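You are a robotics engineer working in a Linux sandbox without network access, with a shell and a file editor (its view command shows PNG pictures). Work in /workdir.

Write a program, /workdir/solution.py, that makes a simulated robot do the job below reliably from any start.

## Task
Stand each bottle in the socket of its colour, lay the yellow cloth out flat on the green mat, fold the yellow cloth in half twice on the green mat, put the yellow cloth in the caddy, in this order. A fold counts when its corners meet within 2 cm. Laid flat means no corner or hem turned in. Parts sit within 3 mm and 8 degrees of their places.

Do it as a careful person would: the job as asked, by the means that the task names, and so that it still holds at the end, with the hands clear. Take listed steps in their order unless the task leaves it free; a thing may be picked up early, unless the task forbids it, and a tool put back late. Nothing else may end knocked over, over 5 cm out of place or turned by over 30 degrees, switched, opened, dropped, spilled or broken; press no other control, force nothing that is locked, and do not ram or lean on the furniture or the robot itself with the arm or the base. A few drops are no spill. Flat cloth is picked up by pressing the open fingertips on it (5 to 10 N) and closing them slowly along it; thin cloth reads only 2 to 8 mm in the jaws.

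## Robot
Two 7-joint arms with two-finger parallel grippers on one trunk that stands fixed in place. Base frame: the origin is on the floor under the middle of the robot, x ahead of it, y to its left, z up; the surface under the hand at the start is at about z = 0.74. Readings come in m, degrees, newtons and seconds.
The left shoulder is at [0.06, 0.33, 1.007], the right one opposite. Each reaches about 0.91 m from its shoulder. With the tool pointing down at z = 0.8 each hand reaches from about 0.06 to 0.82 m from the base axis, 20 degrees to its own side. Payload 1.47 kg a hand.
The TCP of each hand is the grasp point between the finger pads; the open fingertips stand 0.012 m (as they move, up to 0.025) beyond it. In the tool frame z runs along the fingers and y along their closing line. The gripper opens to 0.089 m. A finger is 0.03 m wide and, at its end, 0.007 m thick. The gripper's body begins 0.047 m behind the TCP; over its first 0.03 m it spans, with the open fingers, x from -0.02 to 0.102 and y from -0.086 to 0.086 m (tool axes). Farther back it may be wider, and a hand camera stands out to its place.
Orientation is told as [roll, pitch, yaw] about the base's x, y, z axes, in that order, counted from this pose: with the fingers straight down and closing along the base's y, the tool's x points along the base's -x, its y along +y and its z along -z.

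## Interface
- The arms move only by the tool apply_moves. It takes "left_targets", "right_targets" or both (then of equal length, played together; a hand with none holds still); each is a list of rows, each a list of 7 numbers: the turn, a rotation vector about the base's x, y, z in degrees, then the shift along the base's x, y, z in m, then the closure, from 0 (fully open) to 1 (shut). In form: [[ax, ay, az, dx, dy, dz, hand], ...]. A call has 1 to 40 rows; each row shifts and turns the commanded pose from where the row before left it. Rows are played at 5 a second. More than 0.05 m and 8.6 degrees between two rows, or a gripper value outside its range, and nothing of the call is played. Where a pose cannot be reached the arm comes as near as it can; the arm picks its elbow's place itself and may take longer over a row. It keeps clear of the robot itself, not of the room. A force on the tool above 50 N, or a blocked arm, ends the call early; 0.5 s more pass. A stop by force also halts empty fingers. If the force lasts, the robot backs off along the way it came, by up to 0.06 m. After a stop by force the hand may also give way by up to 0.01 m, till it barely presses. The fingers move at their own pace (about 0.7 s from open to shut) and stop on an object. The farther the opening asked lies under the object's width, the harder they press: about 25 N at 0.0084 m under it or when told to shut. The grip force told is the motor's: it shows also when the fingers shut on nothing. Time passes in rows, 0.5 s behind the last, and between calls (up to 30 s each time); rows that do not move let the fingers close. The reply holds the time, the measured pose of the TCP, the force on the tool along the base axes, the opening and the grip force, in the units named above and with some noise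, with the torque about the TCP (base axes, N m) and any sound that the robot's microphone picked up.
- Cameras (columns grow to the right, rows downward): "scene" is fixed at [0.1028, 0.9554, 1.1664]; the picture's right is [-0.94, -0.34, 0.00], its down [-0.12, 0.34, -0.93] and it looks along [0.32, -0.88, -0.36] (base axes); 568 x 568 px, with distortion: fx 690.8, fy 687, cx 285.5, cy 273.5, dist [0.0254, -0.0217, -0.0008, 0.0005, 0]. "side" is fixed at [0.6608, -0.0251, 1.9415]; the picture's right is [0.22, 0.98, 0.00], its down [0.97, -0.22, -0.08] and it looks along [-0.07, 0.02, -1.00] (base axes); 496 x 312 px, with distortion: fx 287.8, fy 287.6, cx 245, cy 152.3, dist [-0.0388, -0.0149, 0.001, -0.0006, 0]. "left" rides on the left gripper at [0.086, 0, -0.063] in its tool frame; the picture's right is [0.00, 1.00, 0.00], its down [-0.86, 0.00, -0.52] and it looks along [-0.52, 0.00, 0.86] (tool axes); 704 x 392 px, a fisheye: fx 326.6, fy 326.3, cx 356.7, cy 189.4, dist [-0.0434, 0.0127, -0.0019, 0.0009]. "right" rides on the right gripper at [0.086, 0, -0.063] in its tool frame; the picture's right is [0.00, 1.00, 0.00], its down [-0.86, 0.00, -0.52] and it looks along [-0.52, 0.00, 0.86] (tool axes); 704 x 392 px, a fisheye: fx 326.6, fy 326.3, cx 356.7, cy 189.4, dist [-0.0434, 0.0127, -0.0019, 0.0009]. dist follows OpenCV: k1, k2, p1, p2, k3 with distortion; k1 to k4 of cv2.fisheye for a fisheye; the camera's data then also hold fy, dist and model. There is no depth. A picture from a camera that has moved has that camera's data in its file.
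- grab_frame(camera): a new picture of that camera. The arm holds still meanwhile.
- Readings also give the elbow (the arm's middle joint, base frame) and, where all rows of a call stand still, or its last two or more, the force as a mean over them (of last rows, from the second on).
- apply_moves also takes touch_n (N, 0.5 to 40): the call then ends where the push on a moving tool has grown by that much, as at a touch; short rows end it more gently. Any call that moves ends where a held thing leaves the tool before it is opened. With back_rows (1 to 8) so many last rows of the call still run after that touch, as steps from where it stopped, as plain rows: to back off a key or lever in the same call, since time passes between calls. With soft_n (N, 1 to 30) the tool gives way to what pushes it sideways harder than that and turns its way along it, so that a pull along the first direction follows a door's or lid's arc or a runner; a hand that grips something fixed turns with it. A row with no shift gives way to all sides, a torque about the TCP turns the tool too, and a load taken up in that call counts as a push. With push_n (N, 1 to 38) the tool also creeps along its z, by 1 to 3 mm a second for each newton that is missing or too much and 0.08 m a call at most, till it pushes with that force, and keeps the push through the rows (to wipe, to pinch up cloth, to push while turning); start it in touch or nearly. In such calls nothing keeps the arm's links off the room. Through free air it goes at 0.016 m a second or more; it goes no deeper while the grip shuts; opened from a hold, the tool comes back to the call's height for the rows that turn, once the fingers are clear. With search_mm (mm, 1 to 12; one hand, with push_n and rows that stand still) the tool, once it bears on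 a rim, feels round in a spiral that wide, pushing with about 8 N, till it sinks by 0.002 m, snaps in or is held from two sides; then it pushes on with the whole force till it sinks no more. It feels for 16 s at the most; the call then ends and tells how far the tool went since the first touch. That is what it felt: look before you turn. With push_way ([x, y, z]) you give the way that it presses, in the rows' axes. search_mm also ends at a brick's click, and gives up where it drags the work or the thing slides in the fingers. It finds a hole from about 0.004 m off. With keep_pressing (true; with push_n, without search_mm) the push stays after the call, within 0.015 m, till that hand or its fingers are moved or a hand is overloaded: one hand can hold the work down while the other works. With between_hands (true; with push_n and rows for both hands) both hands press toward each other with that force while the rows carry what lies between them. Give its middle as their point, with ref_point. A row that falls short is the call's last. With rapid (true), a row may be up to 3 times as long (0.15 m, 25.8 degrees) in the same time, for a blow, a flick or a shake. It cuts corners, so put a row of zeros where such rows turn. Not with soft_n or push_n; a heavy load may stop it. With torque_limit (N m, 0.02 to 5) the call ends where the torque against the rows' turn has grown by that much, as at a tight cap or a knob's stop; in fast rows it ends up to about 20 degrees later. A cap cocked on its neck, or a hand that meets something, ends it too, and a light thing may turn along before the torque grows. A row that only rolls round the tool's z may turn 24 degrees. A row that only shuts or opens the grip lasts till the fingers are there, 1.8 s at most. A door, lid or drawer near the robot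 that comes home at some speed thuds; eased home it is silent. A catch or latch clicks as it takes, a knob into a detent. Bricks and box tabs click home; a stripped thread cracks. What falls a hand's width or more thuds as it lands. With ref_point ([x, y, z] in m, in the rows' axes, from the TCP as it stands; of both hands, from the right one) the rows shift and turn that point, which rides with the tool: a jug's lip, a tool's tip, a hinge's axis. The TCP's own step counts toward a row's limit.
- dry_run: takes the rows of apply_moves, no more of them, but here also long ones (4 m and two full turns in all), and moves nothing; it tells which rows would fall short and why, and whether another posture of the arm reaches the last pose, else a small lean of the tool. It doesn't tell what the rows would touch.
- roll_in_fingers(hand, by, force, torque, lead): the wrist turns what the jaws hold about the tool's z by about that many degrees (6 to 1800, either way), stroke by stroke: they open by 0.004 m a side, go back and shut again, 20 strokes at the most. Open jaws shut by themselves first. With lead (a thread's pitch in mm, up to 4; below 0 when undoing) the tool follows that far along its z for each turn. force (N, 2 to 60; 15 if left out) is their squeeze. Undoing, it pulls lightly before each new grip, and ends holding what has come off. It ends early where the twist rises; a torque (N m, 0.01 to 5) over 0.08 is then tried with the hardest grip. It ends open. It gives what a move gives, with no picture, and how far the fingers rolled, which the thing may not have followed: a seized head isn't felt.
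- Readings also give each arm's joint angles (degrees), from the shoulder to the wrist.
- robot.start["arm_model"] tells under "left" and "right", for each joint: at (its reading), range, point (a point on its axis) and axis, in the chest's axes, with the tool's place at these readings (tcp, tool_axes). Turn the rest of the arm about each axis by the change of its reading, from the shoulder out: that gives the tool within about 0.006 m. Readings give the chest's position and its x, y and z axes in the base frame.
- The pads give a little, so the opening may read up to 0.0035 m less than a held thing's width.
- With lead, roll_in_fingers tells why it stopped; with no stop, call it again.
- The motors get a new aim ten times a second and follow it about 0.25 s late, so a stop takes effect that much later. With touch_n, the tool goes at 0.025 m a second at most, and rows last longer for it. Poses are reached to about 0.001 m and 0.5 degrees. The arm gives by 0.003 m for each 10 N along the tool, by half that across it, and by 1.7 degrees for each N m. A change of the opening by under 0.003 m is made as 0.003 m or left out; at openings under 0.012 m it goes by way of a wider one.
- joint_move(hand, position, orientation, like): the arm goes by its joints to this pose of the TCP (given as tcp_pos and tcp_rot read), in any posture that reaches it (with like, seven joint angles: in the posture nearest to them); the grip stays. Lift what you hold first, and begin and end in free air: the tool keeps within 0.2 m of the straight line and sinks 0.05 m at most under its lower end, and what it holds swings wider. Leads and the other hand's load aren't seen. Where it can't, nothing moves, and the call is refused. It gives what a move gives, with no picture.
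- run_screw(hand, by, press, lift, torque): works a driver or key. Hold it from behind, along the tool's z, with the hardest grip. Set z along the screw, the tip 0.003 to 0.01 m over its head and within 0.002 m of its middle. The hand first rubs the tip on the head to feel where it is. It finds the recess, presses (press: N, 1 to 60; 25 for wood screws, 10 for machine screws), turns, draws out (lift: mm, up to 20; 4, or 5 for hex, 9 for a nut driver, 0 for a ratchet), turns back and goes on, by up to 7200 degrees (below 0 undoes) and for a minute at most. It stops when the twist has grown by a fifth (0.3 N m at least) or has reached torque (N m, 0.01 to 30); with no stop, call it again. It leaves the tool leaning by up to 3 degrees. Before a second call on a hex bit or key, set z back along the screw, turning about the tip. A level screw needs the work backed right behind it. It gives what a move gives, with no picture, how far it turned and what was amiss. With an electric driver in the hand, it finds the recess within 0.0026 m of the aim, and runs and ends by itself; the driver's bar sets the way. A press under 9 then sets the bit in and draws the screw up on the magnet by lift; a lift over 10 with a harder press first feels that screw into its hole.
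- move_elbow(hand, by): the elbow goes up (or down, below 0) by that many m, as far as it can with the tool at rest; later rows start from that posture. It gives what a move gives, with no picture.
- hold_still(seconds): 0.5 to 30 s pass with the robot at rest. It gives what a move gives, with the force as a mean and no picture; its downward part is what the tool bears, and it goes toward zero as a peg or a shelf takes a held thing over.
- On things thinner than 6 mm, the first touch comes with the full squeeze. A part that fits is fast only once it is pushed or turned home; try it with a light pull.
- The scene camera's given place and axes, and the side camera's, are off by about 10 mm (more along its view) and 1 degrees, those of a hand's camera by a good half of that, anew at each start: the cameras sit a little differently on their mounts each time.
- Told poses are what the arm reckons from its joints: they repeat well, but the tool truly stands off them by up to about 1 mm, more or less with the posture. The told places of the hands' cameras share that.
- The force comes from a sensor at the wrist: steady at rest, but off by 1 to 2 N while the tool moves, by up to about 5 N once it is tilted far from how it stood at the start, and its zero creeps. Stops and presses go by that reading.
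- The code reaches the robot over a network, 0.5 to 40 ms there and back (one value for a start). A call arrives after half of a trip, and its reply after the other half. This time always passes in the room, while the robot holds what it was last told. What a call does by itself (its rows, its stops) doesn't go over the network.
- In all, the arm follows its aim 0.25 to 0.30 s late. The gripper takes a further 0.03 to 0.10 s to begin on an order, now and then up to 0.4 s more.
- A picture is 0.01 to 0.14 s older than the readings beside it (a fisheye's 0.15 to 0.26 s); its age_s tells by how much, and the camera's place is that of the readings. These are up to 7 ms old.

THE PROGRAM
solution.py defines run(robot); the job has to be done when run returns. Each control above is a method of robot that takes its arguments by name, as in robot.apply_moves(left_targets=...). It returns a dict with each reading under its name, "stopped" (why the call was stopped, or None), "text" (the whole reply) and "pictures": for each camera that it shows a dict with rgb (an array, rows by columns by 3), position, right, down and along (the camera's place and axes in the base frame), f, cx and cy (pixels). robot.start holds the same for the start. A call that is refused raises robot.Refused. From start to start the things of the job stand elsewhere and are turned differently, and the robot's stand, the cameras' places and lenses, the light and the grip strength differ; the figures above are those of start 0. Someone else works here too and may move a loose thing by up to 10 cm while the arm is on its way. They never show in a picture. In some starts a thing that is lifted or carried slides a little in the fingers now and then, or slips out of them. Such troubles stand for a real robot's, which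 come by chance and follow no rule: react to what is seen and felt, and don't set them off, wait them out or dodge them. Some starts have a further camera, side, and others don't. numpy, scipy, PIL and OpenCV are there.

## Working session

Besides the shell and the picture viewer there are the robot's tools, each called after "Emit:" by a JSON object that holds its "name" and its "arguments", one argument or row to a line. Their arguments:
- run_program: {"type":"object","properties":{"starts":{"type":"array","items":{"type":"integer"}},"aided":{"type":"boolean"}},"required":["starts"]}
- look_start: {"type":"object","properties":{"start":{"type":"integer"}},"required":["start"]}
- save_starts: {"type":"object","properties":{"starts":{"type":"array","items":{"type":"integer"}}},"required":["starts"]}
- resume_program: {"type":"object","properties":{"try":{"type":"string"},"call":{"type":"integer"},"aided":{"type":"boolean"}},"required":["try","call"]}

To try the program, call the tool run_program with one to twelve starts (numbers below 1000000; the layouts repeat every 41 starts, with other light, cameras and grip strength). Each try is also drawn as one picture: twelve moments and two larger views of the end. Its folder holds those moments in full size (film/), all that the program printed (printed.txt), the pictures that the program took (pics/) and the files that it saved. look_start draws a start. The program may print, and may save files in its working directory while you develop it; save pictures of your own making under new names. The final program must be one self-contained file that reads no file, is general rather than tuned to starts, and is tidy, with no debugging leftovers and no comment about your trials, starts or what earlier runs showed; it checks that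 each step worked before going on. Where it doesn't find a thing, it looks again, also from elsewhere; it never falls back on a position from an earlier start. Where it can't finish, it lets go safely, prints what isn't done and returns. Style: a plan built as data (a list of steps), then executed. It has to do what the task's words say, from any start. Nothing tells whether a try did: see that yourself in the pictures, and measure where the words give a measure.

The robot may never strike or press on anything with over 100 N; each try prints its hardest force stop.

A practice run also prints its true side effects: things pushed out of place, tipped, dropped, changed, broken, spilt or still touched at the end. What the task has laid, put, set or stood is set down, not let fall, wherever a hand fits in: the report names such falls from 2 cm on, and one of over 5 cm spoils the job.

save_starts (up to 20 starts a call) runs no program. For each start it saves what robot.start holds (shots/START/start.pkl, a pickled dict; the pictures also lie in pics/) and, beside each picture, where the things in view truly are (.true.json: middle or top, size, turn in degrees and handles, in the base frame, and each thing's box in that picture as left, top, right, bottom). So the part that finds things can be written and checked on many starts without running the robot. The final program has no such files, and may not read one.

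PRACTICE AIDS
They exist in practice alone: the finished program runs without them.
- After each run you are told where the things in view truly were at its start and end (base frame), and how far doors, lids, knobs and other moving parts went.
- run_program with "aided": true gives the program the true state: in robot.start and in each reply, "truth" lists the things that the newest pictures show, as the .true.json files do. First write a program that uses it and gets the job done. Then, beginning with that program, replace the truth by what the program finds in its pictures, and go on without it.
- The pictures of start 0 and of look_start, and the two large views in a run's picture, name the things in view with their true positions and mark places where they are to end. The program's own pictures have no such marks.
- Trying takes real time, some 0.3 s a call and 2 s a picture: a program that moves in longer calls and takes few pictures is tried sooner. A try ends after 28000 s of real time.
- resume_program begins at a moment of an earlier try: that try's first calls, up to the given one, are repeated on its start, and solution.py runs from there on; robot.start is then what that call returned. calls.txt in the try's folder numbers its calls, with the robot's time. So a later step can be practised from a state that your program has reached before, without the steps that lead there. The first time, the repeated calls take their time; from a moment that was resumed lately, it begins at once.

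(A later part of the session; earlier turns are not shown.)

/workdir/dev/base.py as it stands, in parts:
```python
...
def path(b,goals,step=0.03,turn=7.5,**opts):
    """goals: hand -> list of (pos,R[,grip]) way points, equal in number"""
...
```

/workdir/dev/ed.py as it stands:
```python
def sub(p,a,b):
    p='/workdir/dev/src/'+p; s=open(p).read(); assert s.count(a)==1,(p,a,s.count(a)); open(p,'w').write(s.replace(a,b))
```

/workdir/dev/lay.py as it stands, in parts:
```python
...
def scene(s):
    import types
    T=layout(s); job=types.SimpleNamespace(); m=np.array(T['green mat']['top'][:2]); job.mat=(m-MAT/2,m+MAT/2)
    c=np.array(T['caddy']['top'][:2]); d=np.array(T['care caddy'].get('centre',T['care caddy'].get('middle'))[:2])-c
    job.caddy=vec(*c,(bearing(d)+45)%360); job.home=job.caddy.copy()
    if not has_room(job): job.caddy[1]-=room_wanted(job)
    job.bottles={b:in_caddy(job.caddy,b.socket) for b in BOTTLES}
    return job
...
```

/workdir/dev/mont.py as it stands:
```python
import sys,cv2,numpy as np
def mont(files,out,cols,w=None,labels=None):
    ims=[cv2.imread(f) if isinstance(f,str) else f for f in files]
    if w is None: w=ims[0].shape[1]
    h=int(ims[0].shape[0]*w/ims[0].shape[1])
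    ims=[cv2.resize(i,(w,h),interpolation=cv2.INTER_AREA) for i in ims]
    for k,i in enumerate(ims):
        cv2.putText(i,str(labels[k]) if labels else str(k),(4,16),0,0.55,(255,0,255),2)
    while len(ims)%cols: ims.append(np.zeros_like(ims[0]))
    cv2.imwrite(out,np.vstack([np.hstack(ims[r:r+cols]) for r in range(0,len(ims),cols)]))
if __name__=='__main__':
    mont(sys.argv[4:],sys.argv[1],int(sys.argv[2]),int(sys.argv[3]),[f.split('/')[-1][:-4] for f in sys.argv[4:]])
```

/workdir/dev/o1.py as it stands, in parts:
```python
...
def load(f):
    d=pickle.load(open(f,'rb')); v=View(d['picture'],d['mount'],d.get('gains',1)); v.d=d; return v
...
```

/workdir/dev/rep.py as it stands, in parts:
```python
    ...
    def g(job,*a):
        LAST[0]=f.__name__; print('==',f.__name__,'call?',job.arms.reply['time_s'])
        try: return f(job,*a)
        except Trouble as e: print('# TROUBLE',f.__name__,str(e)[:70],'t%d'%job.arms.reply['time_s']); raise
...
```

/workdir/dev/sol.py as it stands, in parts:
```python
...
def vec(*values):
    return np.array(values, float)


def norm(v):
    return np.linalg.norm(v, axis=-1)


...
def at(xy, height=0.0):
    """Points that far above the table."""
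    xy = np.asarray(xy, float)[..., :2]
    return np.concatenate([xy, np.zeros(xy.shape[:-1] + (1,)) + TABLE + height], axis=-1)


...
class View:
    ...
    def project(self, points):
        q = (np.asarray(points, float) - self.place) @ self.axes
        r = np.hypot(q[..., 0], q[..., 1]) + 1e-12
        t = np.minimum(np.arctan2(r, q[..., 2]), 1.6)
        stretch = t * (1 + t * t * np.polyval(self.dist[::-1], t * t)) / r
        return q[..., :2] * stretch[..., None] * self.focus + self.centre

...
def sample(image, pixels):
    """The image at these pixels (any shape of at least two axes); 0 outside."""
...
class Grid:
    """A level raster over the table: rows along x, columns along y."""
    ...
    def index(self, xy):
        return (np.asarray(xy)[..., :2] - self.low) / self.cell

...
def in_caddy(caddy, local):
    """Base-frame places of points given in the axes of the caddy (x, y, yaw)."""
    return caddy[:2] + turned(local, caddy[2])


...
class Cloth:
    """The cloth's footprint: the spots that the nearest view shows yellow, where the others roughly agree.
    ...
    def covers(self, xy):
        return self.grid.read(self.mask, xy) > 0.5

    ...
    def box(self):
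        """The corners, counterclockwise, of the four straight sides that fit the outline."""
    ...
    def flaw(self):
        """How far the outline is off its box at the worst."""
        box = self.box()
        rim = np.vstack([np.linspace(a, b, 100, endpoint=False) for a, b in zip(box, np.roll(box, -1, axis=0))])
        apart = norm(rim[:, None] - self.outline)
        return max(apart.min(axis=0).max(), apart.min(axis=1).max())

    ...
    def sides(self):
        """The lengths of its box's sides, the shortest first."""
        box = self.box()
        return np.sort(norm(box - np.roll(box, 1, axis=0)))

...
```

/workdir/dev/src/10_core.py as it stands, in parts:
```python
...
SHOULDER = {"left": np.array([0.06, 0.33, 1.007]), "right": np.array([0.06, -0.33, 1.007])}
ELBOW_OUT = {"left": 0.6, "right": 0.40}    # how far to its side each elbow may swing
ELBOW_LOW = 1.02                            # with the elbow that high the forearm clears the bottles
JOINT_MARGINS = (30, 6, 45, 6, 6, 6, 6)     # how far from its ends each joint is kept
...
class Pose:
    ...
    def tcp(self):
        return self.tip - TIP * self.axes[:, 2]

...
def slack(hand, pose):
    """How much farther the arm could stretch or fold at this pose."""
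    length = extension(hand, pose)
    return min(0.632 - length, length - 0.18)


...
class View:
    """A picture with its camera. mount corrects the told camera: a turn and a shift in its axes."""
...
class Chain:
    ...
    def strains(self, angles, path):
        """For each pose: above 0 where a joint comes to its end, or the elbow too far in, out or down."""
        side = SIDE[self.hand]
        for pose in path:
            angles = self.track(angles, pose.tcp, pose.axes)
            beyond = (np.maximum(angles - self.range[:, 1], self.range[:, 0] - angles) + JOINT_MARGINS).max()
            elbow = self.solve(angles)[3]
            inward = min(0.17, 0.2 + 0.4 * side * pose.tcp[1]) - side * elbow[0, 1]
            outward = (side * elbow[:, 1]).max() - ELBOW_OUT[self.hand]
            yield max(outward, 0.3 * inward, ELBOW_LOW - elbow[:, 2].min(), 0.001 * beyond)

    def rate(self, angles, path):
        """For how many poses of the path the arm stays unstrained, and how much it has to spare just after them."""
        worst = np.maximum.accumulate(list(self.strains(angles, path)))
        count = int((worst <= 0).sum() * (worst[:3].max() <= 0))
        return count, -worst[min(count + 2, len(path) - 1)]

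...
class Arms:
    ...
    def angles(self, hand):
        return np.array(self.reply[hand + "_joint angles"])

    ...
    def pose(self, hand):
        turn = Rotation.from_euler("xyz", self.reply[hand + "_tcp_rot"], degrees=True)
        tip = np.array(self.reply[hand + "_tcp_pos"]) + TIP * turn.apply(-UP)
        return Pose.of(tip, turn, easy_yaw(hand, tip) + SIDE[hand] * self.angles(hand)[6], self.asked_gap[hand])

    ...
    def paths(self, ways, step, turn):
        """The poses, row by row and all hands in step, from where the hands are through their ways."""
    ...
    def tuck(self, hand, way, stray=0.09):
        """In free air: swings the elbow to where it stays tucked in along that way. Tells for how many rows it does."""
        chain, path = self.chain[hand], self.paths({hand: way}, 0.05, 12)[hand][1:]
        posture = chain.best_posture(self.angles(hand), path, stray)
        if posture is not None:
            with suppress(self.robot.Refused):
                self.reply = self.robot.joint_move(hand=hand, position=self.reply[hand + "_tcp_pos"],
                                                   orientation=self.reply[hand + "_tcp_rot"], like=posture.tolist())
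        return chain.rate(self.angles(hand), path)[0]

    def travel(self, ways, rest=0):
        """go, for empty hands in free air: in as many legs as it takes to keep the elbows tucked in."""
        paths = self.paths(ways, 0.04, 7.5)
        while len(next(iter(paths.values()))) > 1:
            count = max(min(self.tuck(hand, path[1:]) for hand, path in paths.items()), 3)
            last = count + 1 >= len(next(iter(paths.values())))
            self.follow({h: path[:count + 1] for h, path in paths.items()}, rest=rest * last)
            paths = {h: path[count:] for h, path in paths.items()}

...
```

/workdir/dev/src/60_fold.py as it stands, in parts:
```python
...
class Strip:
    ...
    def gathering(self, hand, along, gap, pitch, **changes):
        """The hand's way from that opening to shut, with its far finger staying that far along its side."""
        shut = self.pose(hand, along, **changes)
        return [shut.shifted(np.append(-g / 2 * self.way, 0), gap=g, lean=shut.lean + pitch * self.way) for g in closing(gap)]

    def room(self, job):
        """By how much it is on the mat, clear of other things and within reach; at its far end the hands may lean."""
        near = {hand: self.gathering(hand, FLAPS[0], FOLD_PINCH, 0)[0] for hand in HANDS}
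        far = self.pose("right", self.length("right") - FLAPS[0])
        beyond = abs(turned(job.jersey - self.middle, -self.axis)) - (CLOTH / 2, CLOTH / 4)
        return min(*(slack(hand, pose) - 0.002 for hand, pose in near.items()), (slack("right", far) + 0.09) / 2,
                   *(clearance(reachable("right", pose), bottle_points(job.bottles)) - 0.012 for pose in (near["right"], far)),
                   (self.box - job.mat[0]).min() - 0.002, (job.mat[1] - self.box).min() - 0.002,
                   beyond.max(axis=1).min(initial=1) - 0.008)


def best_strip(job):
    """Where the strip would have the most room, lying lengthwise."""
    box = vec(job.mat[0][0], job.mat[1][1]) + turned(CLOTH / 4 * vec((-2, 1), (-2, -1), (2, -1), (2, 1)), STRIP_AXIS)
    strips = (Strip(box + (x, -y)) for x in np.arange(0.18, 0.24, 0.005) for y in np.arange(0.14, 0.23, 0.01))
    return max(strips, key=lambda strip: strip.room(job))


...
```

```bash
cd /workdir/dev; python3 - <<'E'
from ed import sub
sub('10_core.py','''ELBOW_OUT = {"left": 0.6, "right": 0.40}    # how far to its side each elbow may swing
''','''ELBOW_IN = {"left": 0.42, "right": 0.17}    # how far to its side each elbow stays, unless the hand reaches across
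ELBOW_OUT = {"left": 0.6, "right": 0.40}    # and how far it may swing
''')
sub('10_core.py','inward = min(0.17, 0.2 + 0.4 * side * pose.tcp[1])','inward = min(ELBOW_IN[self.hand], 0.2 + (0.5 if side > 0 else -0.4) * pose.tcp[1])')
sub('10_core.py','''Tells for how many rows it does."""''','''Tells for how many rows it may go on."""''')
sub('10_core.py','''        return chain.rate(self.angles(hand), path)[0]
''','''        worst = np.maximum.accumulate(list(chain.strains(self.angles(hand), path)))
        return int(max((worst <= 0).sum(), (worst[:3] < 0.02).sum(), 1))
''')
sub('10_core.py','count = max(min(self.tuck(hand, path[1:]) for hand, path in paths.items()), 3)','count = min(self.tuck(hand, path[1:]) for hand, path in paths.items())')
sub('60_fold.py','''        return min(*(slack(hand, pose) - 0.002 for hand, pose in near.items()), (slack("right", far) + 0.09) / 2,
''','''        past_trunk = near["right"].tip @ (0.5, -0.5, 0) + 0.017
        return min(*(slack(hand, pose) - 0.002 for hand, pose in near.items()), (slack("right", far) + 0.09) / 2, past_trunk,
''')
sub('60_fold.py','np.arange(0.14, 0.23, 0.01)','np.arange(0.14, 0.25, 0.01)')
E
./mk.sh; cat > q8.py <<'E'
import pickle,glob,types,lay,sol as S,sol_old as O,numpy as np
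for s in (145,153,155,144,147):
    ds=[pickle.load(open(f,'rb')) for f in sorted(glob.glob('/workdir/runs/143_start%d/v*.pkl'%s))]
    job=lay.scene(s%41); job.bottles={b:S.in_caddy(job.caddy,b.socket) for b in S.BOTTLES}
    job.jersey=max((S.Cloth([S.View(d['picture'],d['mount'],d['gains']) for d in ds[a-2:a]],job.mat).jersey for a in (24,30,32)),key=len)
    for M in (O,S):
        b=M.best_strip(job); print(s,b.middle.round(3),'%.3f'%b.room(job),[b.gathering(h,.034,.05,0)[0].tip[:2].round(3) for h in S.HANDS],len(job.jersey))
E
python3 q8.py; cat rect.py
```

```text
145 [0.43 0.35] 0.017 [array([0.309, 0.452]), array([0.272, 0.333])] 178
145 [0.46 0.26] 0.024 [array([0.339, 0.362]), array([0.302, 0.243])] 178
153 [0.43 0.35] 0.017 [array([0.309, 0.452]), array([0.272, 0.333])] 176
153 [0.435 0.3  ] 0.011 [array([0.314, 0.402]), array([0.277, 0.283])] 176
155 [0.44 0.29] 0.013 [array([0.319, 0.392]), array([0.282, 0.273])] 155
155 [0.44 0.29] 0.013 [array([0.319, 0.392]), array([0.282, 0.273])] 155
144 [0.48 0.33] 0.016 [array([0.359, 0.432]), array([0.322, 0.313])] 183
144 [0.48 0.33] 0.016 [array([0.359, 0.432]), array([0.322, 0.313])] 183
147 [0.525 0.32 ] 0.008 [array([0.404, 0.422]), array([0.367, 0.303])] 383
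147 [0.525 0.32 ] 0.008 [array([0.404, 0.422]), array([0.367, 0.303])] 383
# rect.py run a b ... : rectified top views of saved looks round the true cloth, true corners marked
import sys,pickle; exec(open('/workdir/dev/sol.py').read())
from mont import mont
def rect(run,k,half=0.11,cell=0.0005,mid=None,h=0.003):
    d=pickle.load(open('/workdir/runs/%s/v%03d.pkl'%(run,k),'rb')); v=View(d['picture'],d['mount'],d.get('gains',1))
    t=d['truth']; t=t.get('things',t) if isinstance(t,dict) else t
    c=next((x for x in t or [] if x['name']=='yellow cloth'),None); K=np.array(c['own_corners']) if c else None
    if mid is None: mid=np.array(c['centre'])[:2] if c else v.place[:2]
    g=Grid(mid-half,mid+half,cell); im=sample(v.rgb,v.project(at(g.xy,h))).clip(0,255).astype(np.uint8)[::-1,::-1,::-1].copy()
    if c is not None:
        for i,p in enumerate(K):
            q=np.array(g.shape)-1-g.index(v.hit(v.project(p),h)); cv2.circle(im,(int(q[1]),int(q[0])),2,(0,0,255),-1); cv2.putText(im,str(i),(int(q[1])+3,int(q[0])),0,0.35,(255,255,255))
    return im
if __name__=='__main__':
    half=float(sys.argv[1]); ims=[]; L=[]
    for a in sys.argv[3:]:
        r,ks=a.split(':'); import glob; r=glob.glob('/workdir/runs/%s*'%r)[0].split('/')[-1]
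        for k in ks.split(','): ims.append(rect(r,int(k),half,half/150)); L.append('%s %s'%(r[4:],k))
    mont(ims,'/workdir/dev/m1.png',int(sys.argv[2]),labels=L)
```

```bash
cd /workdir/dev; sed -i 's/rect(r,int(k),half,half\/150)/rect(r,int(k),half,half\/170)/' rect.py; python3 rect.py 0.12 5 143_start146:48,49 143_start151:34,36,40 143_start147:49,51,55 143_start148:42,46 143_start144:52,54 143_start149:44,48 143_start154:50
```

```text
(no output)
```

View /workdir/dev/m1.png

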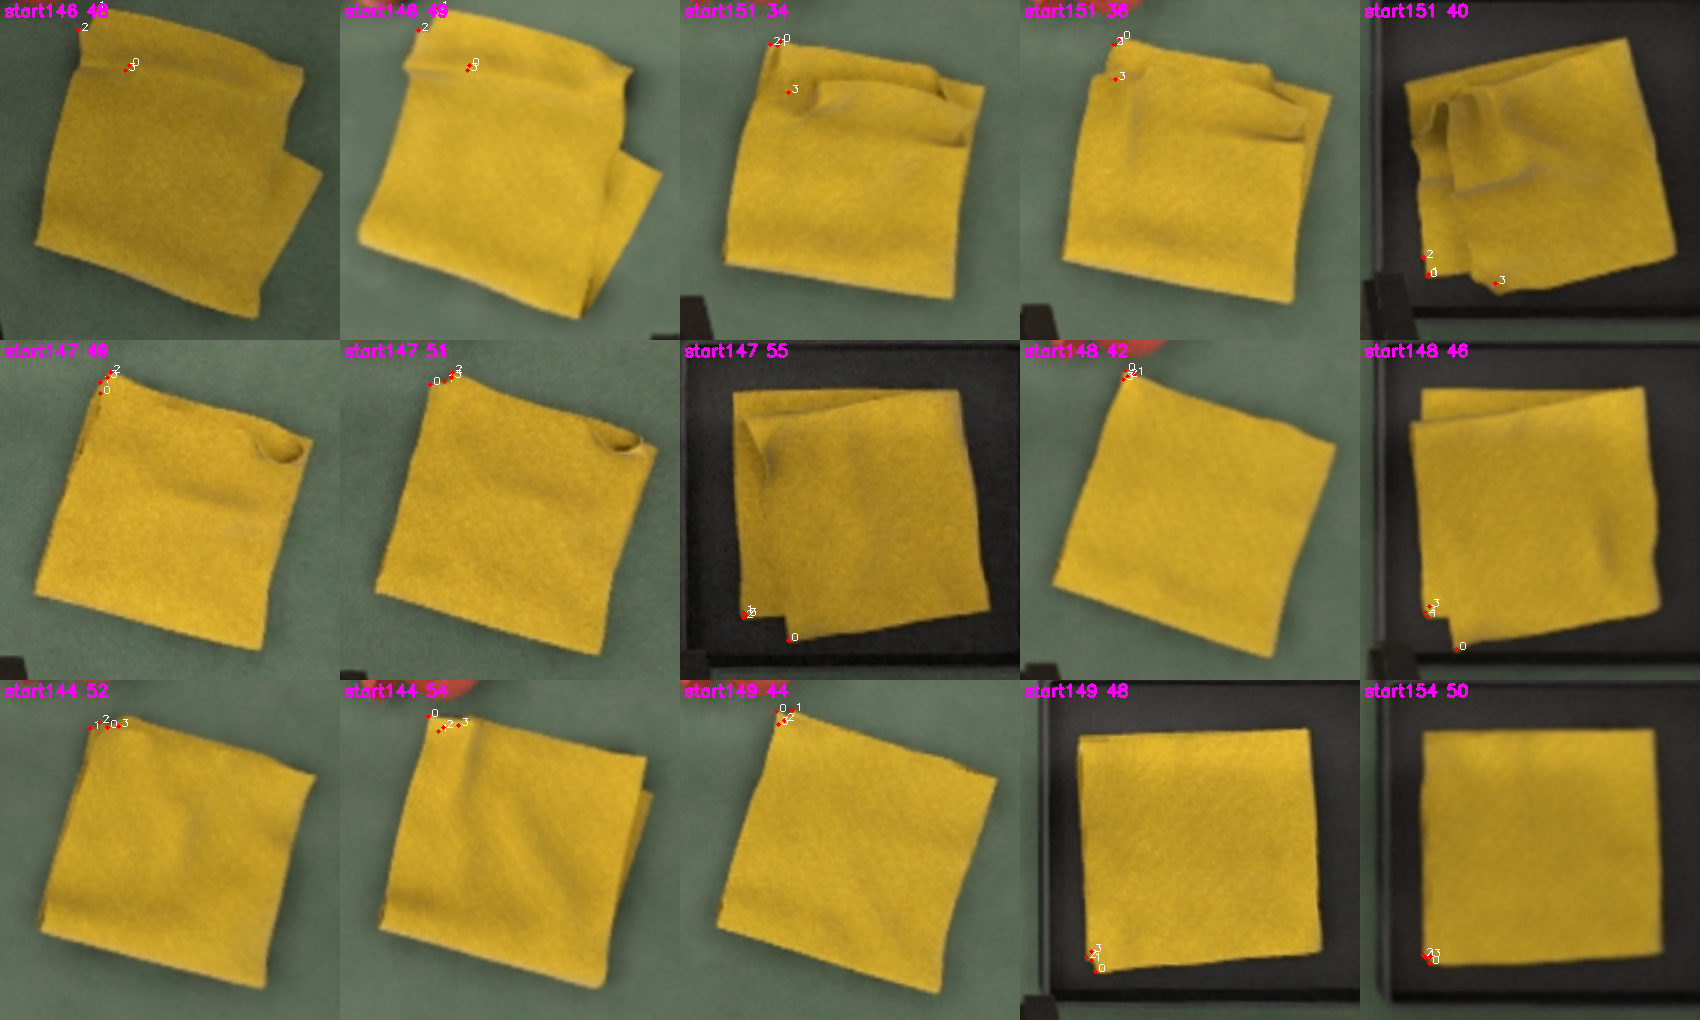

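```bash
cd /workdir; for r in runs/1[0-2]* runs/143*; do awk -v r=${r#runs/} '/pinched/{p=p" "$3} /lifted share/{p=p" (s"$4" z"$6","$7")"} /TROUBLE/{p=p" T"} /look.*fold_second/{ for(i=1;i<=NF;i++) if($i~/^D[0-9]/) print r,p,"->",$5,$i,$(i+1),$(i+2),$(i+3),$(i+4); p=""} /look.*turn_strip/{p=""}' $r/printed.txt; done | tail -40; cat dev/hands4.py dev/al.py | head -40
```

```text
126_start133  6.1 4.2 (s0.00 z72,73) 2.3 -> A0.27 D10 1,-1 4,-2 -3,3 -2,-1
126_start138  6.5 2.9 (s0.00 z72,75) 2.3 -> A0.27 D19 -1,-4 -2,6 -3,2 7,-4
126_start143  6.8 4.3 (s0.00 z64,64) 5.3 -> A0.27 D16 8,1 -2,3 -7,0 0,-3
143_start144  6.0 2.9 (s0.00 z67,66) 3.6 -> A0.27 D21 -2,-1 -3,6 2,3 2,-9
143_start146  3.6 7.7 (s0.00 z67,74) 4.8 -> A0.32 D49 -10,-19 22,15 2,23 -14,-18
143_start147  7.2 6.1 (s0.00 z63,64) 4.3 -> A0.27 D17 -9,0 -1,2 7,-2 3,-1
143_start148  5.2 2.9 (s0.00 z68,73) 3.6 -> A0.27 D15 -3,-1 1,-3 1,0 0,3
143_start149  3.8 2.8 (s0.00 z70,73) 7.7 -> A0.27 D13 -4,-1 1,-5 3,3 0,4
143_start151  5.2 6.0 (s0.00 z66,51) 1.5 -> A0.27 D38 10,2 6,4 7,7 -23,-13
143_start154  5.7 2.7 (s0.00 z77,72) 4.5 -> A0.27 D9 -3,-3 4,-2 1,2 -2,2
import glob,cv2,sys,numpy as np
from mont import mont
# hands4.py hand first last cols runs...
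hand,a,b,cols=sys.argv[1],int(sys.argv[2]),int(sys.argv[3]),int(sys.argv[4]); ims=[]
for r in sys.argv[5:]:
    fs=sorted(glob.glob('/workdir/runs/%s*/pics/*%s.png'%(r,hand)))
    ims+=[cv2.resize(cv2.imread(f)[175:355,257:457],None,fx=1.7,fy=1.7,interpolation=cv2.INTER_CUBIC) for f in fs[a:b or None]]
mont([np.uint8(255*(i/255.)**0.7) for i in ims],'m1.png',cols)
import glob,cv2,sys,numpy as np
from mont import mont
# al.py cols run[:slice] : hand pictures (cut round the fingers) and scene pictures in order
ims=[]
for r in sys.argv[2:]:
    r,_,sl=r.partition(':'); fs=sorted(glob.glob('/workdir/runs/%s*/pics/*.png'%r),key=lambda f:int(f.split('/')[-1].split('_')[0]))
    fs=[f for f in fs if 'left' in f or 'right' in f]
    if sl: fs=eval('fs[%s]'%sl)
    ims+=[cv2.imread(f)[60:390,157:557] for f in fs]
mont([cv2.resize(np.uint8(255*(i/255.)**0.75),None,fx=0.75,fy=0.75,interpolation=cv2.INTER_AREA) for i in ims],'m1.png',int(sys.argv[1]))
```

```bash
cd /workdir; for s in 146 151; do awk '/== fold_second/{c++} c==1' runs/143_start$s/log.txt | grep -A22 -m1 ' n3 .*0.74[0-9]*\].*r\[' | cut -c1-330 | sed 's/ [pb]\[[^]]*\]//g' ; echo; done | grep -v pinched; for s in 144 146 147 148 149 151 152 154; do echo -n "$s: "; grep -n '^# look\|^==' runs/143_start$s/log.txt | grep -A1 'look.*\(turn_strip\|even_out\|pull_square\|iron\|A1.02 box 309 311\)' | grep '==' | grep 'fold_\|stow' | while read l; do t=$(echo $l | awk '{print $NF}'); n=$(awk -v t=$t '$2<=t+0.01{n=$1} END{print n}' runs/143_start$s/calls.txt); echo -n "$(echo $l | awk '{print $2}')@$n "; done; echo; done
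```

```text
   . n3 t569.8 r6 l[0.5937, 0.3219, 0.7439] y83 l[0.0, 0.0] F[-0.1, 0.1, 1.2] g46.1 r[0.4368, 0.3272, 0.746] y-116 l[5.0, 11.0] F[0.2, 0.1, 1.1] g44.0 
   . n3 t571.0 r4 l[0.5942, 0.3221, 0.742] y83 l[0.0, 0.0] F[-0.6, 0.1, 5.8] g46.4 r[0.437, 0.3276, 0.7442] y-116 l[6.0, 11.0] F[0.0, -0.2, 4.9] g44.0 
   . n9 t576.6 r28 l[0.5948, 0.3213, 0.743] y83 l[-0.0, 0.0] F[-2.4, 0.1, 9.0] g3.2 r[0.4396, 0.3269, 0.745] y-116 l[6.0, 11.0] F[2.6, -1.6, 7.3] g0.0 
# TROUBLE flatten the fingers missed the cloth t576
Trouble at 'lay the cloth out flat': the fingers missed the cloth
   . n2 t578.2 r7 r[0.4393, 0.3268, 0.7455] y-116 l[6.0, 11.0] F[-0.1, 0.0, 2.0] g20.1 
   . n3 t579.6 r8 r[0.4366, 0.3273, 0.8563] y-116 l[7.0, 14.0] F[0.5, 0.1, 0.3] g20.1 
   . n2 t581.3 r7 r[0.4368, 0.3268, 0.8897] y-116 l[7.0, 14.0] F[0.3, -0.2, 0.0] g20.1  right hand out of reach, approached as far as the arm can: row 1 (row 1: the arm would meet the othe
   . n2 t582.9 r7 l[0.5953, 0.3213, 0.7435] y83 l[-0.0, 0.0] F[1.0, -0.3, 2.2] g23.1 
   . n5 t584.5 r5 l[0.5932, 0.3217, 0.9346] y83 l[-0.0, 0.0] F[0.2, -0.2, -0.3] g23.1 
   . n2 t585.6 r1 l[0.5939, 0.3218, 0.9402] y83 l[0.0, 0.0] F[0.1, 0.1, -0.1] g23.1 r[0.4372, 0.326, 0.9399] y-116 l[8.0, 15.0] F[0.1, -0.5, -0.4] g20.1 
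   . n3 t587.1 r2 l[0.5751, 0.3585, 0.9664] y104 l[5.0, 0.0] F[-0.3, 0.4, -0.2] g20.4 r[0.4522, 0.2886, 0.9652] y-130 l[11.0, 12.0] F[0.3, 0.0, -0.3] g20.1 
   . n3 t589.9 r3 l[0.557, 0.3936, 0.992] y125 l[10.0, 0.0] F[-0.1, -0.1, -0.2] g20.4 r[0.4675, 0.2504, 0.9924] y-143 l[14.0, 9.0] F[0.0, -0.1, 0.1] g16.8 
   . n3 t591.2 r2 l[0.5385, 0.4295, 1.0174] y145 l[14.0, 0.0] F[-0.2, -0.3, -0.1] g17.2 r[0.4817, 0.2129, 1.0186] y-157 l[17.0, 5.0] F[0.1, 0.3, -0.2] g16.8 
   . tuck right [-87.0, -48.0, 112.0, 65.0, 38.0, 75.0, 14.0] [-92.0, -42.0, 124.0, 66.0, 26.0, 71.0, 18.0] [[0.11, -0.11, 1.2], [0.16, -0.17, 1.26]] t592.4 r1 
   . n3 t593.5 r2 l[0.52, 0.465, 1.0429] y166 l[19.0, -0.0] F[0.4, -0.1, 0.0] g14.5 r[0.4968, 0.1743, 1.0446] y-171 l[20.0, 2.0] F[0.2, -0.1, -0.2] g16.8 
   . n4 t595.0 r3 l[0.5076, 0.4892, 1.0602] y180 l[22.0, 0.0] F[0.1, -0.1, -0.2] g14.5 r[0.5072, 0.149, 1.0612] y-180 l[22.0, -0.0] F[-0.3, 0.3, 0.0] g13.9 
# look 53 spread(2?,0) A0.21 |0.21 z 14 5 1 11 t595
== flatten call? 595.0
   . tuck right [-86.0, -39.0, 113.0, 71.0, 23.0, 73.0, 36.0] [-90.0, -34.0, 124.0, 71.0, 13.0, 71.0, 41.0] [[0.1, -0.14, 1.23], [0.16, -0.21, 1.28]] t597.1 r2 
   . n3 t598.3 r2 l[0.5259, 0.4542, 1.0228] y161 l[17.0, 0.0] F[0.1, -0.2, 0.1] g21.3 r[0.491, 0.1867, 1.0236] y-202 l[18.0, 3.0] F[0.0, -0.2, 0.2] g20.7 
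   . n3 t599.8 r2 l[0.5443, 0.4199, 0.9854] y142 l[13.0, -0.0] F[0.1, -0.1, 0.2] g27.5 r[0.4743, 0.2237, 0.9855] y-223 l[14.0, 6.0] F[0.1, 0.0, 0.0] g26.9 
   . n3 t601.8 r2 l[0.5633, 0.385, 0.9475] y123 l[8.0, -0.0] F[-0.2, 0.2, 0.1] g34.0 r[0.4576, 0.2621, 0.9475] y-245 l[10.0, 9.0] F[0.1, -0.3, 0.0] g34.3 

   . n3 t376.1 r3 l[0.3938, 0.4151, 0.7432] y255 l[1.0, -2.0] F[-0.1, -1.0, 0.1] g50.4 r[0.3826, 0.2856, 0.742] y-285 l[0.0, -0.0] F[0.3, 0.6, -0.2] g50.8 
   . n3 t377.9 r6 l[0.3955, 0.4153, 0.7386] y255 l[1.0, -2.0] F[-2.5, -2.6, 12.2] g51.7 r[0.3839, 0.2869, 0.7399] y-285 l[0.0, -0.0] F[0.2, -0.2, 6.2] g50.0 
   . n10 t380.6 r9 r[0.4063, 0.2817, 0.7421] y-285 l[-0.0, 0.0] F[-1.7, 1.6, 7.8] g5.2 
   . n8 t382.8 r8 r[0.4383, 0.2979, 0.7909] y-285 l[5.0, 16.0] F[-1.4, 3.6, -3.0] g2.0 
   . n10 t385.4 r9 l[0.4196, 0.4086, 0.7425] y254 l[1.0, -2.0] F[-1.7, -1.7, 9.3] g6.0 
   . n7 t387.5 r10 r[0.408, 0.2782, 0.7452] y-286 l[-0.0, 0.0] F[0.4, 0.9, 0.5] g2.0 
   . n10 t390.1 r9 r[0.3864, 0.2859, 0.7397] y-286 l[1.0, 0.0] F[1.3, 0.0, 5.7] g50.0 
   . n2 t391.3 r4 r[0.361, 0.291, 0.7552] y-285 l[1.0, 1.0] F[-0.1, 0.6, 0.2] g49.6 
   . n4 t392.7 r5 r[0.3648, 0.2931, 0.7429] y-285 l[2.0, 1.0] F[0.0, 0.4, 0.3] g49.6 
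   . n3 t393.9 r4 r[0.3656, 0.2938, 0.7395] y-285 l[2.0, 1.0] F[-0.5, -0.4, 6.1] g50.0 
   . n10 t396.5 r9 l[0.443, 0.3731, 0.7925] y255 l[-4.0, -16.0] F[-0.4, -0.8, -0.2] g2.4 
# lifted share 0.00 z 66 51
   . n10 t399.7 r10 r[0.3883, 0.2906, 0.7422] y-285 l[2.0, 2.0] F[-1.9, 1.6, 7.8] g1.5 
   . n29 t406.1 r30 l[0.6594, 0.3388, 0.7472] y254 l[-0.0, -2.0] F[-0.6, -0.6, 1.3] g2.4 r[0.6252, 0.2118, 0.7445] y-286 l[12.0, 13.0] F[-1.5, -0.8, 5.5] g1.5 
   . n4 t407.6 r6 l[0.6818, 0.3324, 0.7505] y254 l[-0.0, -2.0] F[-0.4, -0.6, 0.0] g47.6 r[0.6471, 0.2054, 0.7462] y-286 l[12.0, 13.0] F[-2.5, 0.1, 4.1] g48.9 
   . n4 t408.9 r4 l[0.6822, 0.3328, 0.8103] y254 l[-0.0, -2.0] F[-0.5, -0.6, 0.1] g47.6 r[0.6485, 0.204, 0.8038] y-286 l[14.0, 14.0] F[0.1, 0.2, -0.3] g48.4 
   . n4 t411.2 r2 l[0.6825, 0.3328, 0.9402] y254 l[-0.0, -2.0] F[-0.4, -0.4, 0.4] g47.6 r[0.6478, 0.2049, 0.9395] y-286 l[17.0, 17.0] F[0.2, 0.3, 0.0] g48.4 
   . n17 t415.3 r3 l[0.5878, 0.4629, 1.0605] y180 l[22.0, -0.0] F[-0.1, -0.5, 0.8] g13.6 r[0.5876, 0.1221, 1.0607] y-180 l[22.0, 0.0] F[0.2, 0.6, -0.3] g14.4 
# look 35 fold_second A0.27 box 157 157 162 162 f8 s0 |0.26 z 10 11 1 14 D38 10,2 6,4 7,7 -23,-13 t415
== even_out call? 415.3

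144: fold_first@311 fold_second@340 
146: fold_first@227 fold_second@253 
147: fold_second@271 stow@312 
148: fold_first@203 fold_second@236 stow@278 
149: fold_first@230 fold_second@255 stow@297 
151: fold_first@153 fold_second@180 stow@221 
152: fold_first@238 fold_first@350 
154: fold_first@239 fold_second@271 stow@324 
```

```bash
cd /workdir; cat > dev/f2.py <<'E'
import re,sys,glob
for r in sorted(f for a in sys.argv[1:] for f in glob.glob('/workdir/runs/%s*/log.txt'%a)):
    on=False
    for l in open(r):
        if l.startswith('== '): on=l.startswith('== fold_second'); o=[]; seen=False
        elif on and l.startswith('   . n'):
            gs=re.findall(r' ([lr])\[[^\]]*, (0\.\d+)\] y\S+ l\[[^\]]*\] F\[([^\]]*)\] g([-\d.]+)',l)
            s=' '.join('%s%s%s'%(h,g,'^' if float(z)>0.77 else '') for h,z,F,g in gs if float(g)<10)
            if s: o.append(s)
        elif on and 'lifted' in l: o.append('z'+','.join(l.split()[-2:]))
        elif on and 'TROUBLE' in l: o.append('T')
        elif on and l.startswith('# look'): print(r.split('/')[-2],' | '.join(o),'->',l.split()[4],re.search(r' f\d+',l).group(0),(re.search(r'D\d+ .* t',l) or re.search('$',l)).group(0)); on=False
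E
python3 dev/f2.py 12 143; awk '/== fold_second/{c++} c==1' runs/143_start146/log.txt | sed -n '/pinched/,/# look/p' | head -18 | cut -c1-300 | sed 's/ [pb]\[[^]]*\]//g'
```

```text
126_start133 r6.1 | r5.7^ | l4.2 | r6.1 | l2.7^ | z72,73 | r2.3 | l2.7 r2.7 -> A0.27  f9 D10 1,-1 4,-2 -3,3 -2,-1 t
126_start138 r6.5 | r6.0^ | l2.9 | r6.5 | l2.9^ | z72,75 | r2.3 | l2.9 r2.3 -> A0.27  f11 D19 -1,-4 -2,6 -3,2 7,-4 t
126_start139 r6.7 | r5.9^ | l3.6 | r5.9 | T -> A0.52  f6 
126_start143 r6.8 | r4.0^ | l4.3 | r4.0 | l2.5^ | z64,64 | r5.3 | l2.5 r2.5 -> A0.27  f6 D16 8,1 -2,3 -7,0 0,-3 t
143_start144 r6.0 | r6.0^ | l2.9 | r4.4 | l2.9^ | z67,66 | r3.6 | l2.9 r3.1 -> A0.27  f12 D21 -2,-1 -3,6 2,3 2,-9 t
143_start145 r7.1 | r4.3^ | l5.9 | r4.3 | T -> A0.52  f5 
143_start145 r7.1 | r6.8^ | l2.8 | r6.8 | T -> A0.51  f7 
143_start145 r6.8 | r6.5^ | l4.3 | r5.6 | T -> A0.50  f13 
143_start146 r3.6 | r3.2^ | l7.7 | r3.2 | l2.4^ | z67,74 | r4.8 | l2.7 r4.4 -> A0.32  f44 D49 -10,-19 22,15 2,23 -14,-18 t
143_start147 r7.2 | r4.0^ | l6.1 | r4.0 | l2.5^ | z63,64 | r4.3 | l2.9 r2.5 -> A0.27  f6 D17 -9,0 -1,2 7,-2 3,-1 t
143_start148 r5.2 | r4.4^ | l2.9 | r3.9 | l2.9^ | z68,73 | r3.6 | l2.9 r3.9 -> A0.27  f4 D15 -3,-1 1,-3 1,0 0,3 t
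143_start149 r3.8 | r3.8^ | l2.8 | r3.8 | l2.8^ | z70,73 | r7.7 | l2.8 r2.8 -> A0.27  f5 D13 -4,-1 1,-5 3,3 0,4 t
143_start151 r5.2 | r2.0^ | l6.0 | r2.0 | l2.4^ | z66,51 | r1.5 | l2.4 r1.5 -> A0.27  f8 D38 10,2 6,4 7,7 -23,-13 t
143_start153 r2.4 | r2.4^ | l4.9 | r2.4 | T -> A0.51  f5 
143_start153 r2.4 | r2.4^ | l3.5 | r2.4 | T -> A0.50  f5 
143_start154 r5.7 | r5.1^ | l2.7 | r5.1 | l2.7^ | z77,72 | r4.5 | l2.7 r4.5 -> A0.27  f8 D9 -3,-3 4,-2 1,2 -2,2 t
143_start155 r6.0 | r2.3^ | l2.8 | r2.3 | T -> A0.52  f5 
143_start155 r5.3 | r2.3^ | l2.8 | r2.3 | T -> A0.51  f6 
143_start155 r4.4 | r3.9^ | l6.4 | r3.9 | T -> A0.51  f8 
# pinched 3.6 from 50
   . n8 t484.6 r9 r[0.3948, 0.2851, 0.7913] y-288 l[5.0, 16.0] F[-0.9, 4.6, -4.2] g3.2 
   . n10 t487.1 r9 l[0.3849, 0.3978, 0.743] y252 l[1.0, -3.0] F[-1.4, -2.2, 10.5] g7.7 
# pinched 7.7 from 50
   . n7 t489.1 r10 r[0.3667, 0.2665, 0.7458] y-288 l[0.0, -0.0] F[0.2, 1.4, 0.2] g3.2 
   . n10 t492.2 r22 r[0.3439, 0.2749, 0.7391] y-289 l[0.0, 0.0] F[1.0, -0.8, 6.7] g47.6 
   . n2 t493.8 r9 r[0.3208, 0.2817, 0.7553] y-288 l[2.0, 1.0] F[-0.3, 0.5, 0.1] g50.0 
   . n4 t495.1 r6 r[0.3217, 0.2831, 0.7429] y-288 l[2.0, 2.0] F[-0.1, 0.1, 0.3] g50.0 
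   . n3 t496.3 r6 r[0.3219, 0.2841, 0.7382] y-288 l[2.0, 2.0] F[-0.9, -0.6, 6.3] g50.3 
   . n10 t498.9 r11 l[0.4069, 0.3604, 0.7919] y252 l[-5.0, -16.0] F[0.4, 0.0, -0.2] g2.4 
# lifted share 0.00 z 67 74
   . n10 t502.0 r18 r[0.3452, 0.2779, 0.7402] y-288 l[2.0, 2.0] F[-1.8, 0.4, 8.5] g4.8 
# pinched 4.8 from 50
   . n29 t509.0 r44 l[0.6193, 0.3171, 0.749] y252 l[-1.0, -2.0] F[-1.1, 0.0, 4.9] g2.7 r[0.5784, 0.194, 0.7431] y-288 l[4.0, 6.0] F[-0.5, -0.5, 4.1] g4.4 
   . n4 t510.5 r10 l[0.6417, 0.3106, 0.7503] y252 l[-1.0, -2.0] F[-0.2, 0.0, 0.0] g48.5 r[0.601, 0.1853, 0.7442] y-288 l[4.0, 5.0] F[0.0, -0.6, -0.2] g47.6 
   . n5 t512.2 r6 l[0.6415, 0.31, 0.811] y252 l[-1.0, -2.0] F[0.2, 0.0, 0.0] g48.5 r[0.6013, 0.1853, 0.8047] y-288 l[6.0, 7.0] F[0.3, -0.3, 0.0] g47.6 
   . n3 t513.6 r2 l[0.6421, 0.3103, 0.9075] y252 l[-1.0, -2.0] F[0.0, 0.0, 0.1] g48.5 r[0.6019, 0.1851, 0.906] y-288 l[9.0, 10.0] F[-0.1, 0.1, 0.1] g47.6 
   . n1 t515.3 r1 l[0.6407, 0.3112, 0.9383] y252 l[-1.0, -2.0] F[-0.1, 0.0, 0.0] g48.5 r[0.6008, 0.1852, 0.9399] y-288 l[10.0, 11.0] F[-0.2, -0.2, 0.1] g47.6 
```

```bash
cd /workdir/dev; cat > q9.py <<'E'
import pickle,glob,os,numpy as np
from sol import *
from multiprocessing import Pool
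def tc(d):
    t=d.get('truth'); t=t.get('things',t) if isinstance(t,dict) else t
    return next((x for x in t or [] if x['name']=='yellow cloth'),None)
def one(r):
    out=[]; fs=sorted(glob.glob(r+'/v*.pkl')); prev=None
    for f in (fs[26:] if len(fs)>26 else fs):
        d=pickle.load(open(f,'rb')); c=tc(d)
        if c and prev and prev['hand']=='left' and d['hand']=='right' and abs(prev['t']-d['t'])<1 and 0.22<c['lies_open']<0.31:
            K=np.array(c['own_corners']); D=norm(K[:,None]-K).max()
            if D<0.07: out.append((f,D,K,prev,d))
        prev=d
    res=[]
    for f,D,K,a,b in out:
        V=[View(x['picture'],x['mount'],x.get('gains',1)) for x in (a,b)]
        cl=Cloth(V,(vec(0.2,-0.3),vec(0.2,-0.3)))
        if not cl.found: continue
        g=Grid(cl.middle-0.125,cl.middle+0.125,0.001)
        res.append(dict(f=f,D=D,K=K,sides=cl.sides(),flaw=cl.flaw(),box=cl.box(),outline=cl.outline,g=g,mask=cl.covers(g.xy),ims=[sample(v.rgb,v.project(at(g.xy,0.006))).astype(np.uint8) for v in V]))
    return res
if __name__=='__main__':
    runs=[r for r in sorted(glob.glob('/workdir/runs/*')) if r.split('/')[-1]>'075']
    with Pool(2) as P: R=sum(P.map(one,runs),[])
    pickle.dump(R,open('/tmp/quart.pkl','wb')); print(len(R),sum(r['D']<0.02 for r in R))
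E
time OMP_NUM_THREADS=1 python3 q9.py
cat > q10.py <<'E'
import pickle,numpy as np,cv2
from sol import *
from mont import mont
R=pickle.load(open('/tmp/quart.pkl','rb'))
R=[r for r in R if r['flaw']<0.022 and r['sides'][3]<0.18 and r['sides'][0]>0.139]
ims=[];L=[]
for r in sorted(R,key=lambda r:r['D']):
    m=ndimage.binary_erosion(r['mask'],iterations=3); o=[]
    for im in r['ims']:
        v=np.log(im[...,:2].mean(2).astype(np.float32)+4); w=m.astype(np.float32)
        G=lambda s:cv2.GaussianBlur(v*w,(0,0),s)/(cv2.GaussianBlur(w,(0,0),s)+1e-6)
        o.append((G(1)-G(5))*m)
    k=np.uint8(np.clip(128+900*np.mean(o,0),0,255))[::-1,::-1]; k=cv2.cvtColor(k,cv2.COLOR_GRAY2BGR)
    for p in r['K']:
        q=249-r['g'].index(p); cv2.circle(k,(int(q[1]),int(q[0])),2,(0,0,255),-1)
    ims.append(k); L.append('%s D%d f%d'%(r['f'].split('/')[-2][:3],1000*r['D'],1000*r['flaw']))
print(len(ims)); n=len(ims); idx=np.linspace(0,n-1,min(n,54)).astype(int)
mont([ims[i] for i in idx],'m1.png',9,w=200,labels=[L[i] for i in idx])
E
python3 q10.py
```

```text
62 28
55
real	0m9.094s
user	0m12.948s
sys	0m1.900s
```

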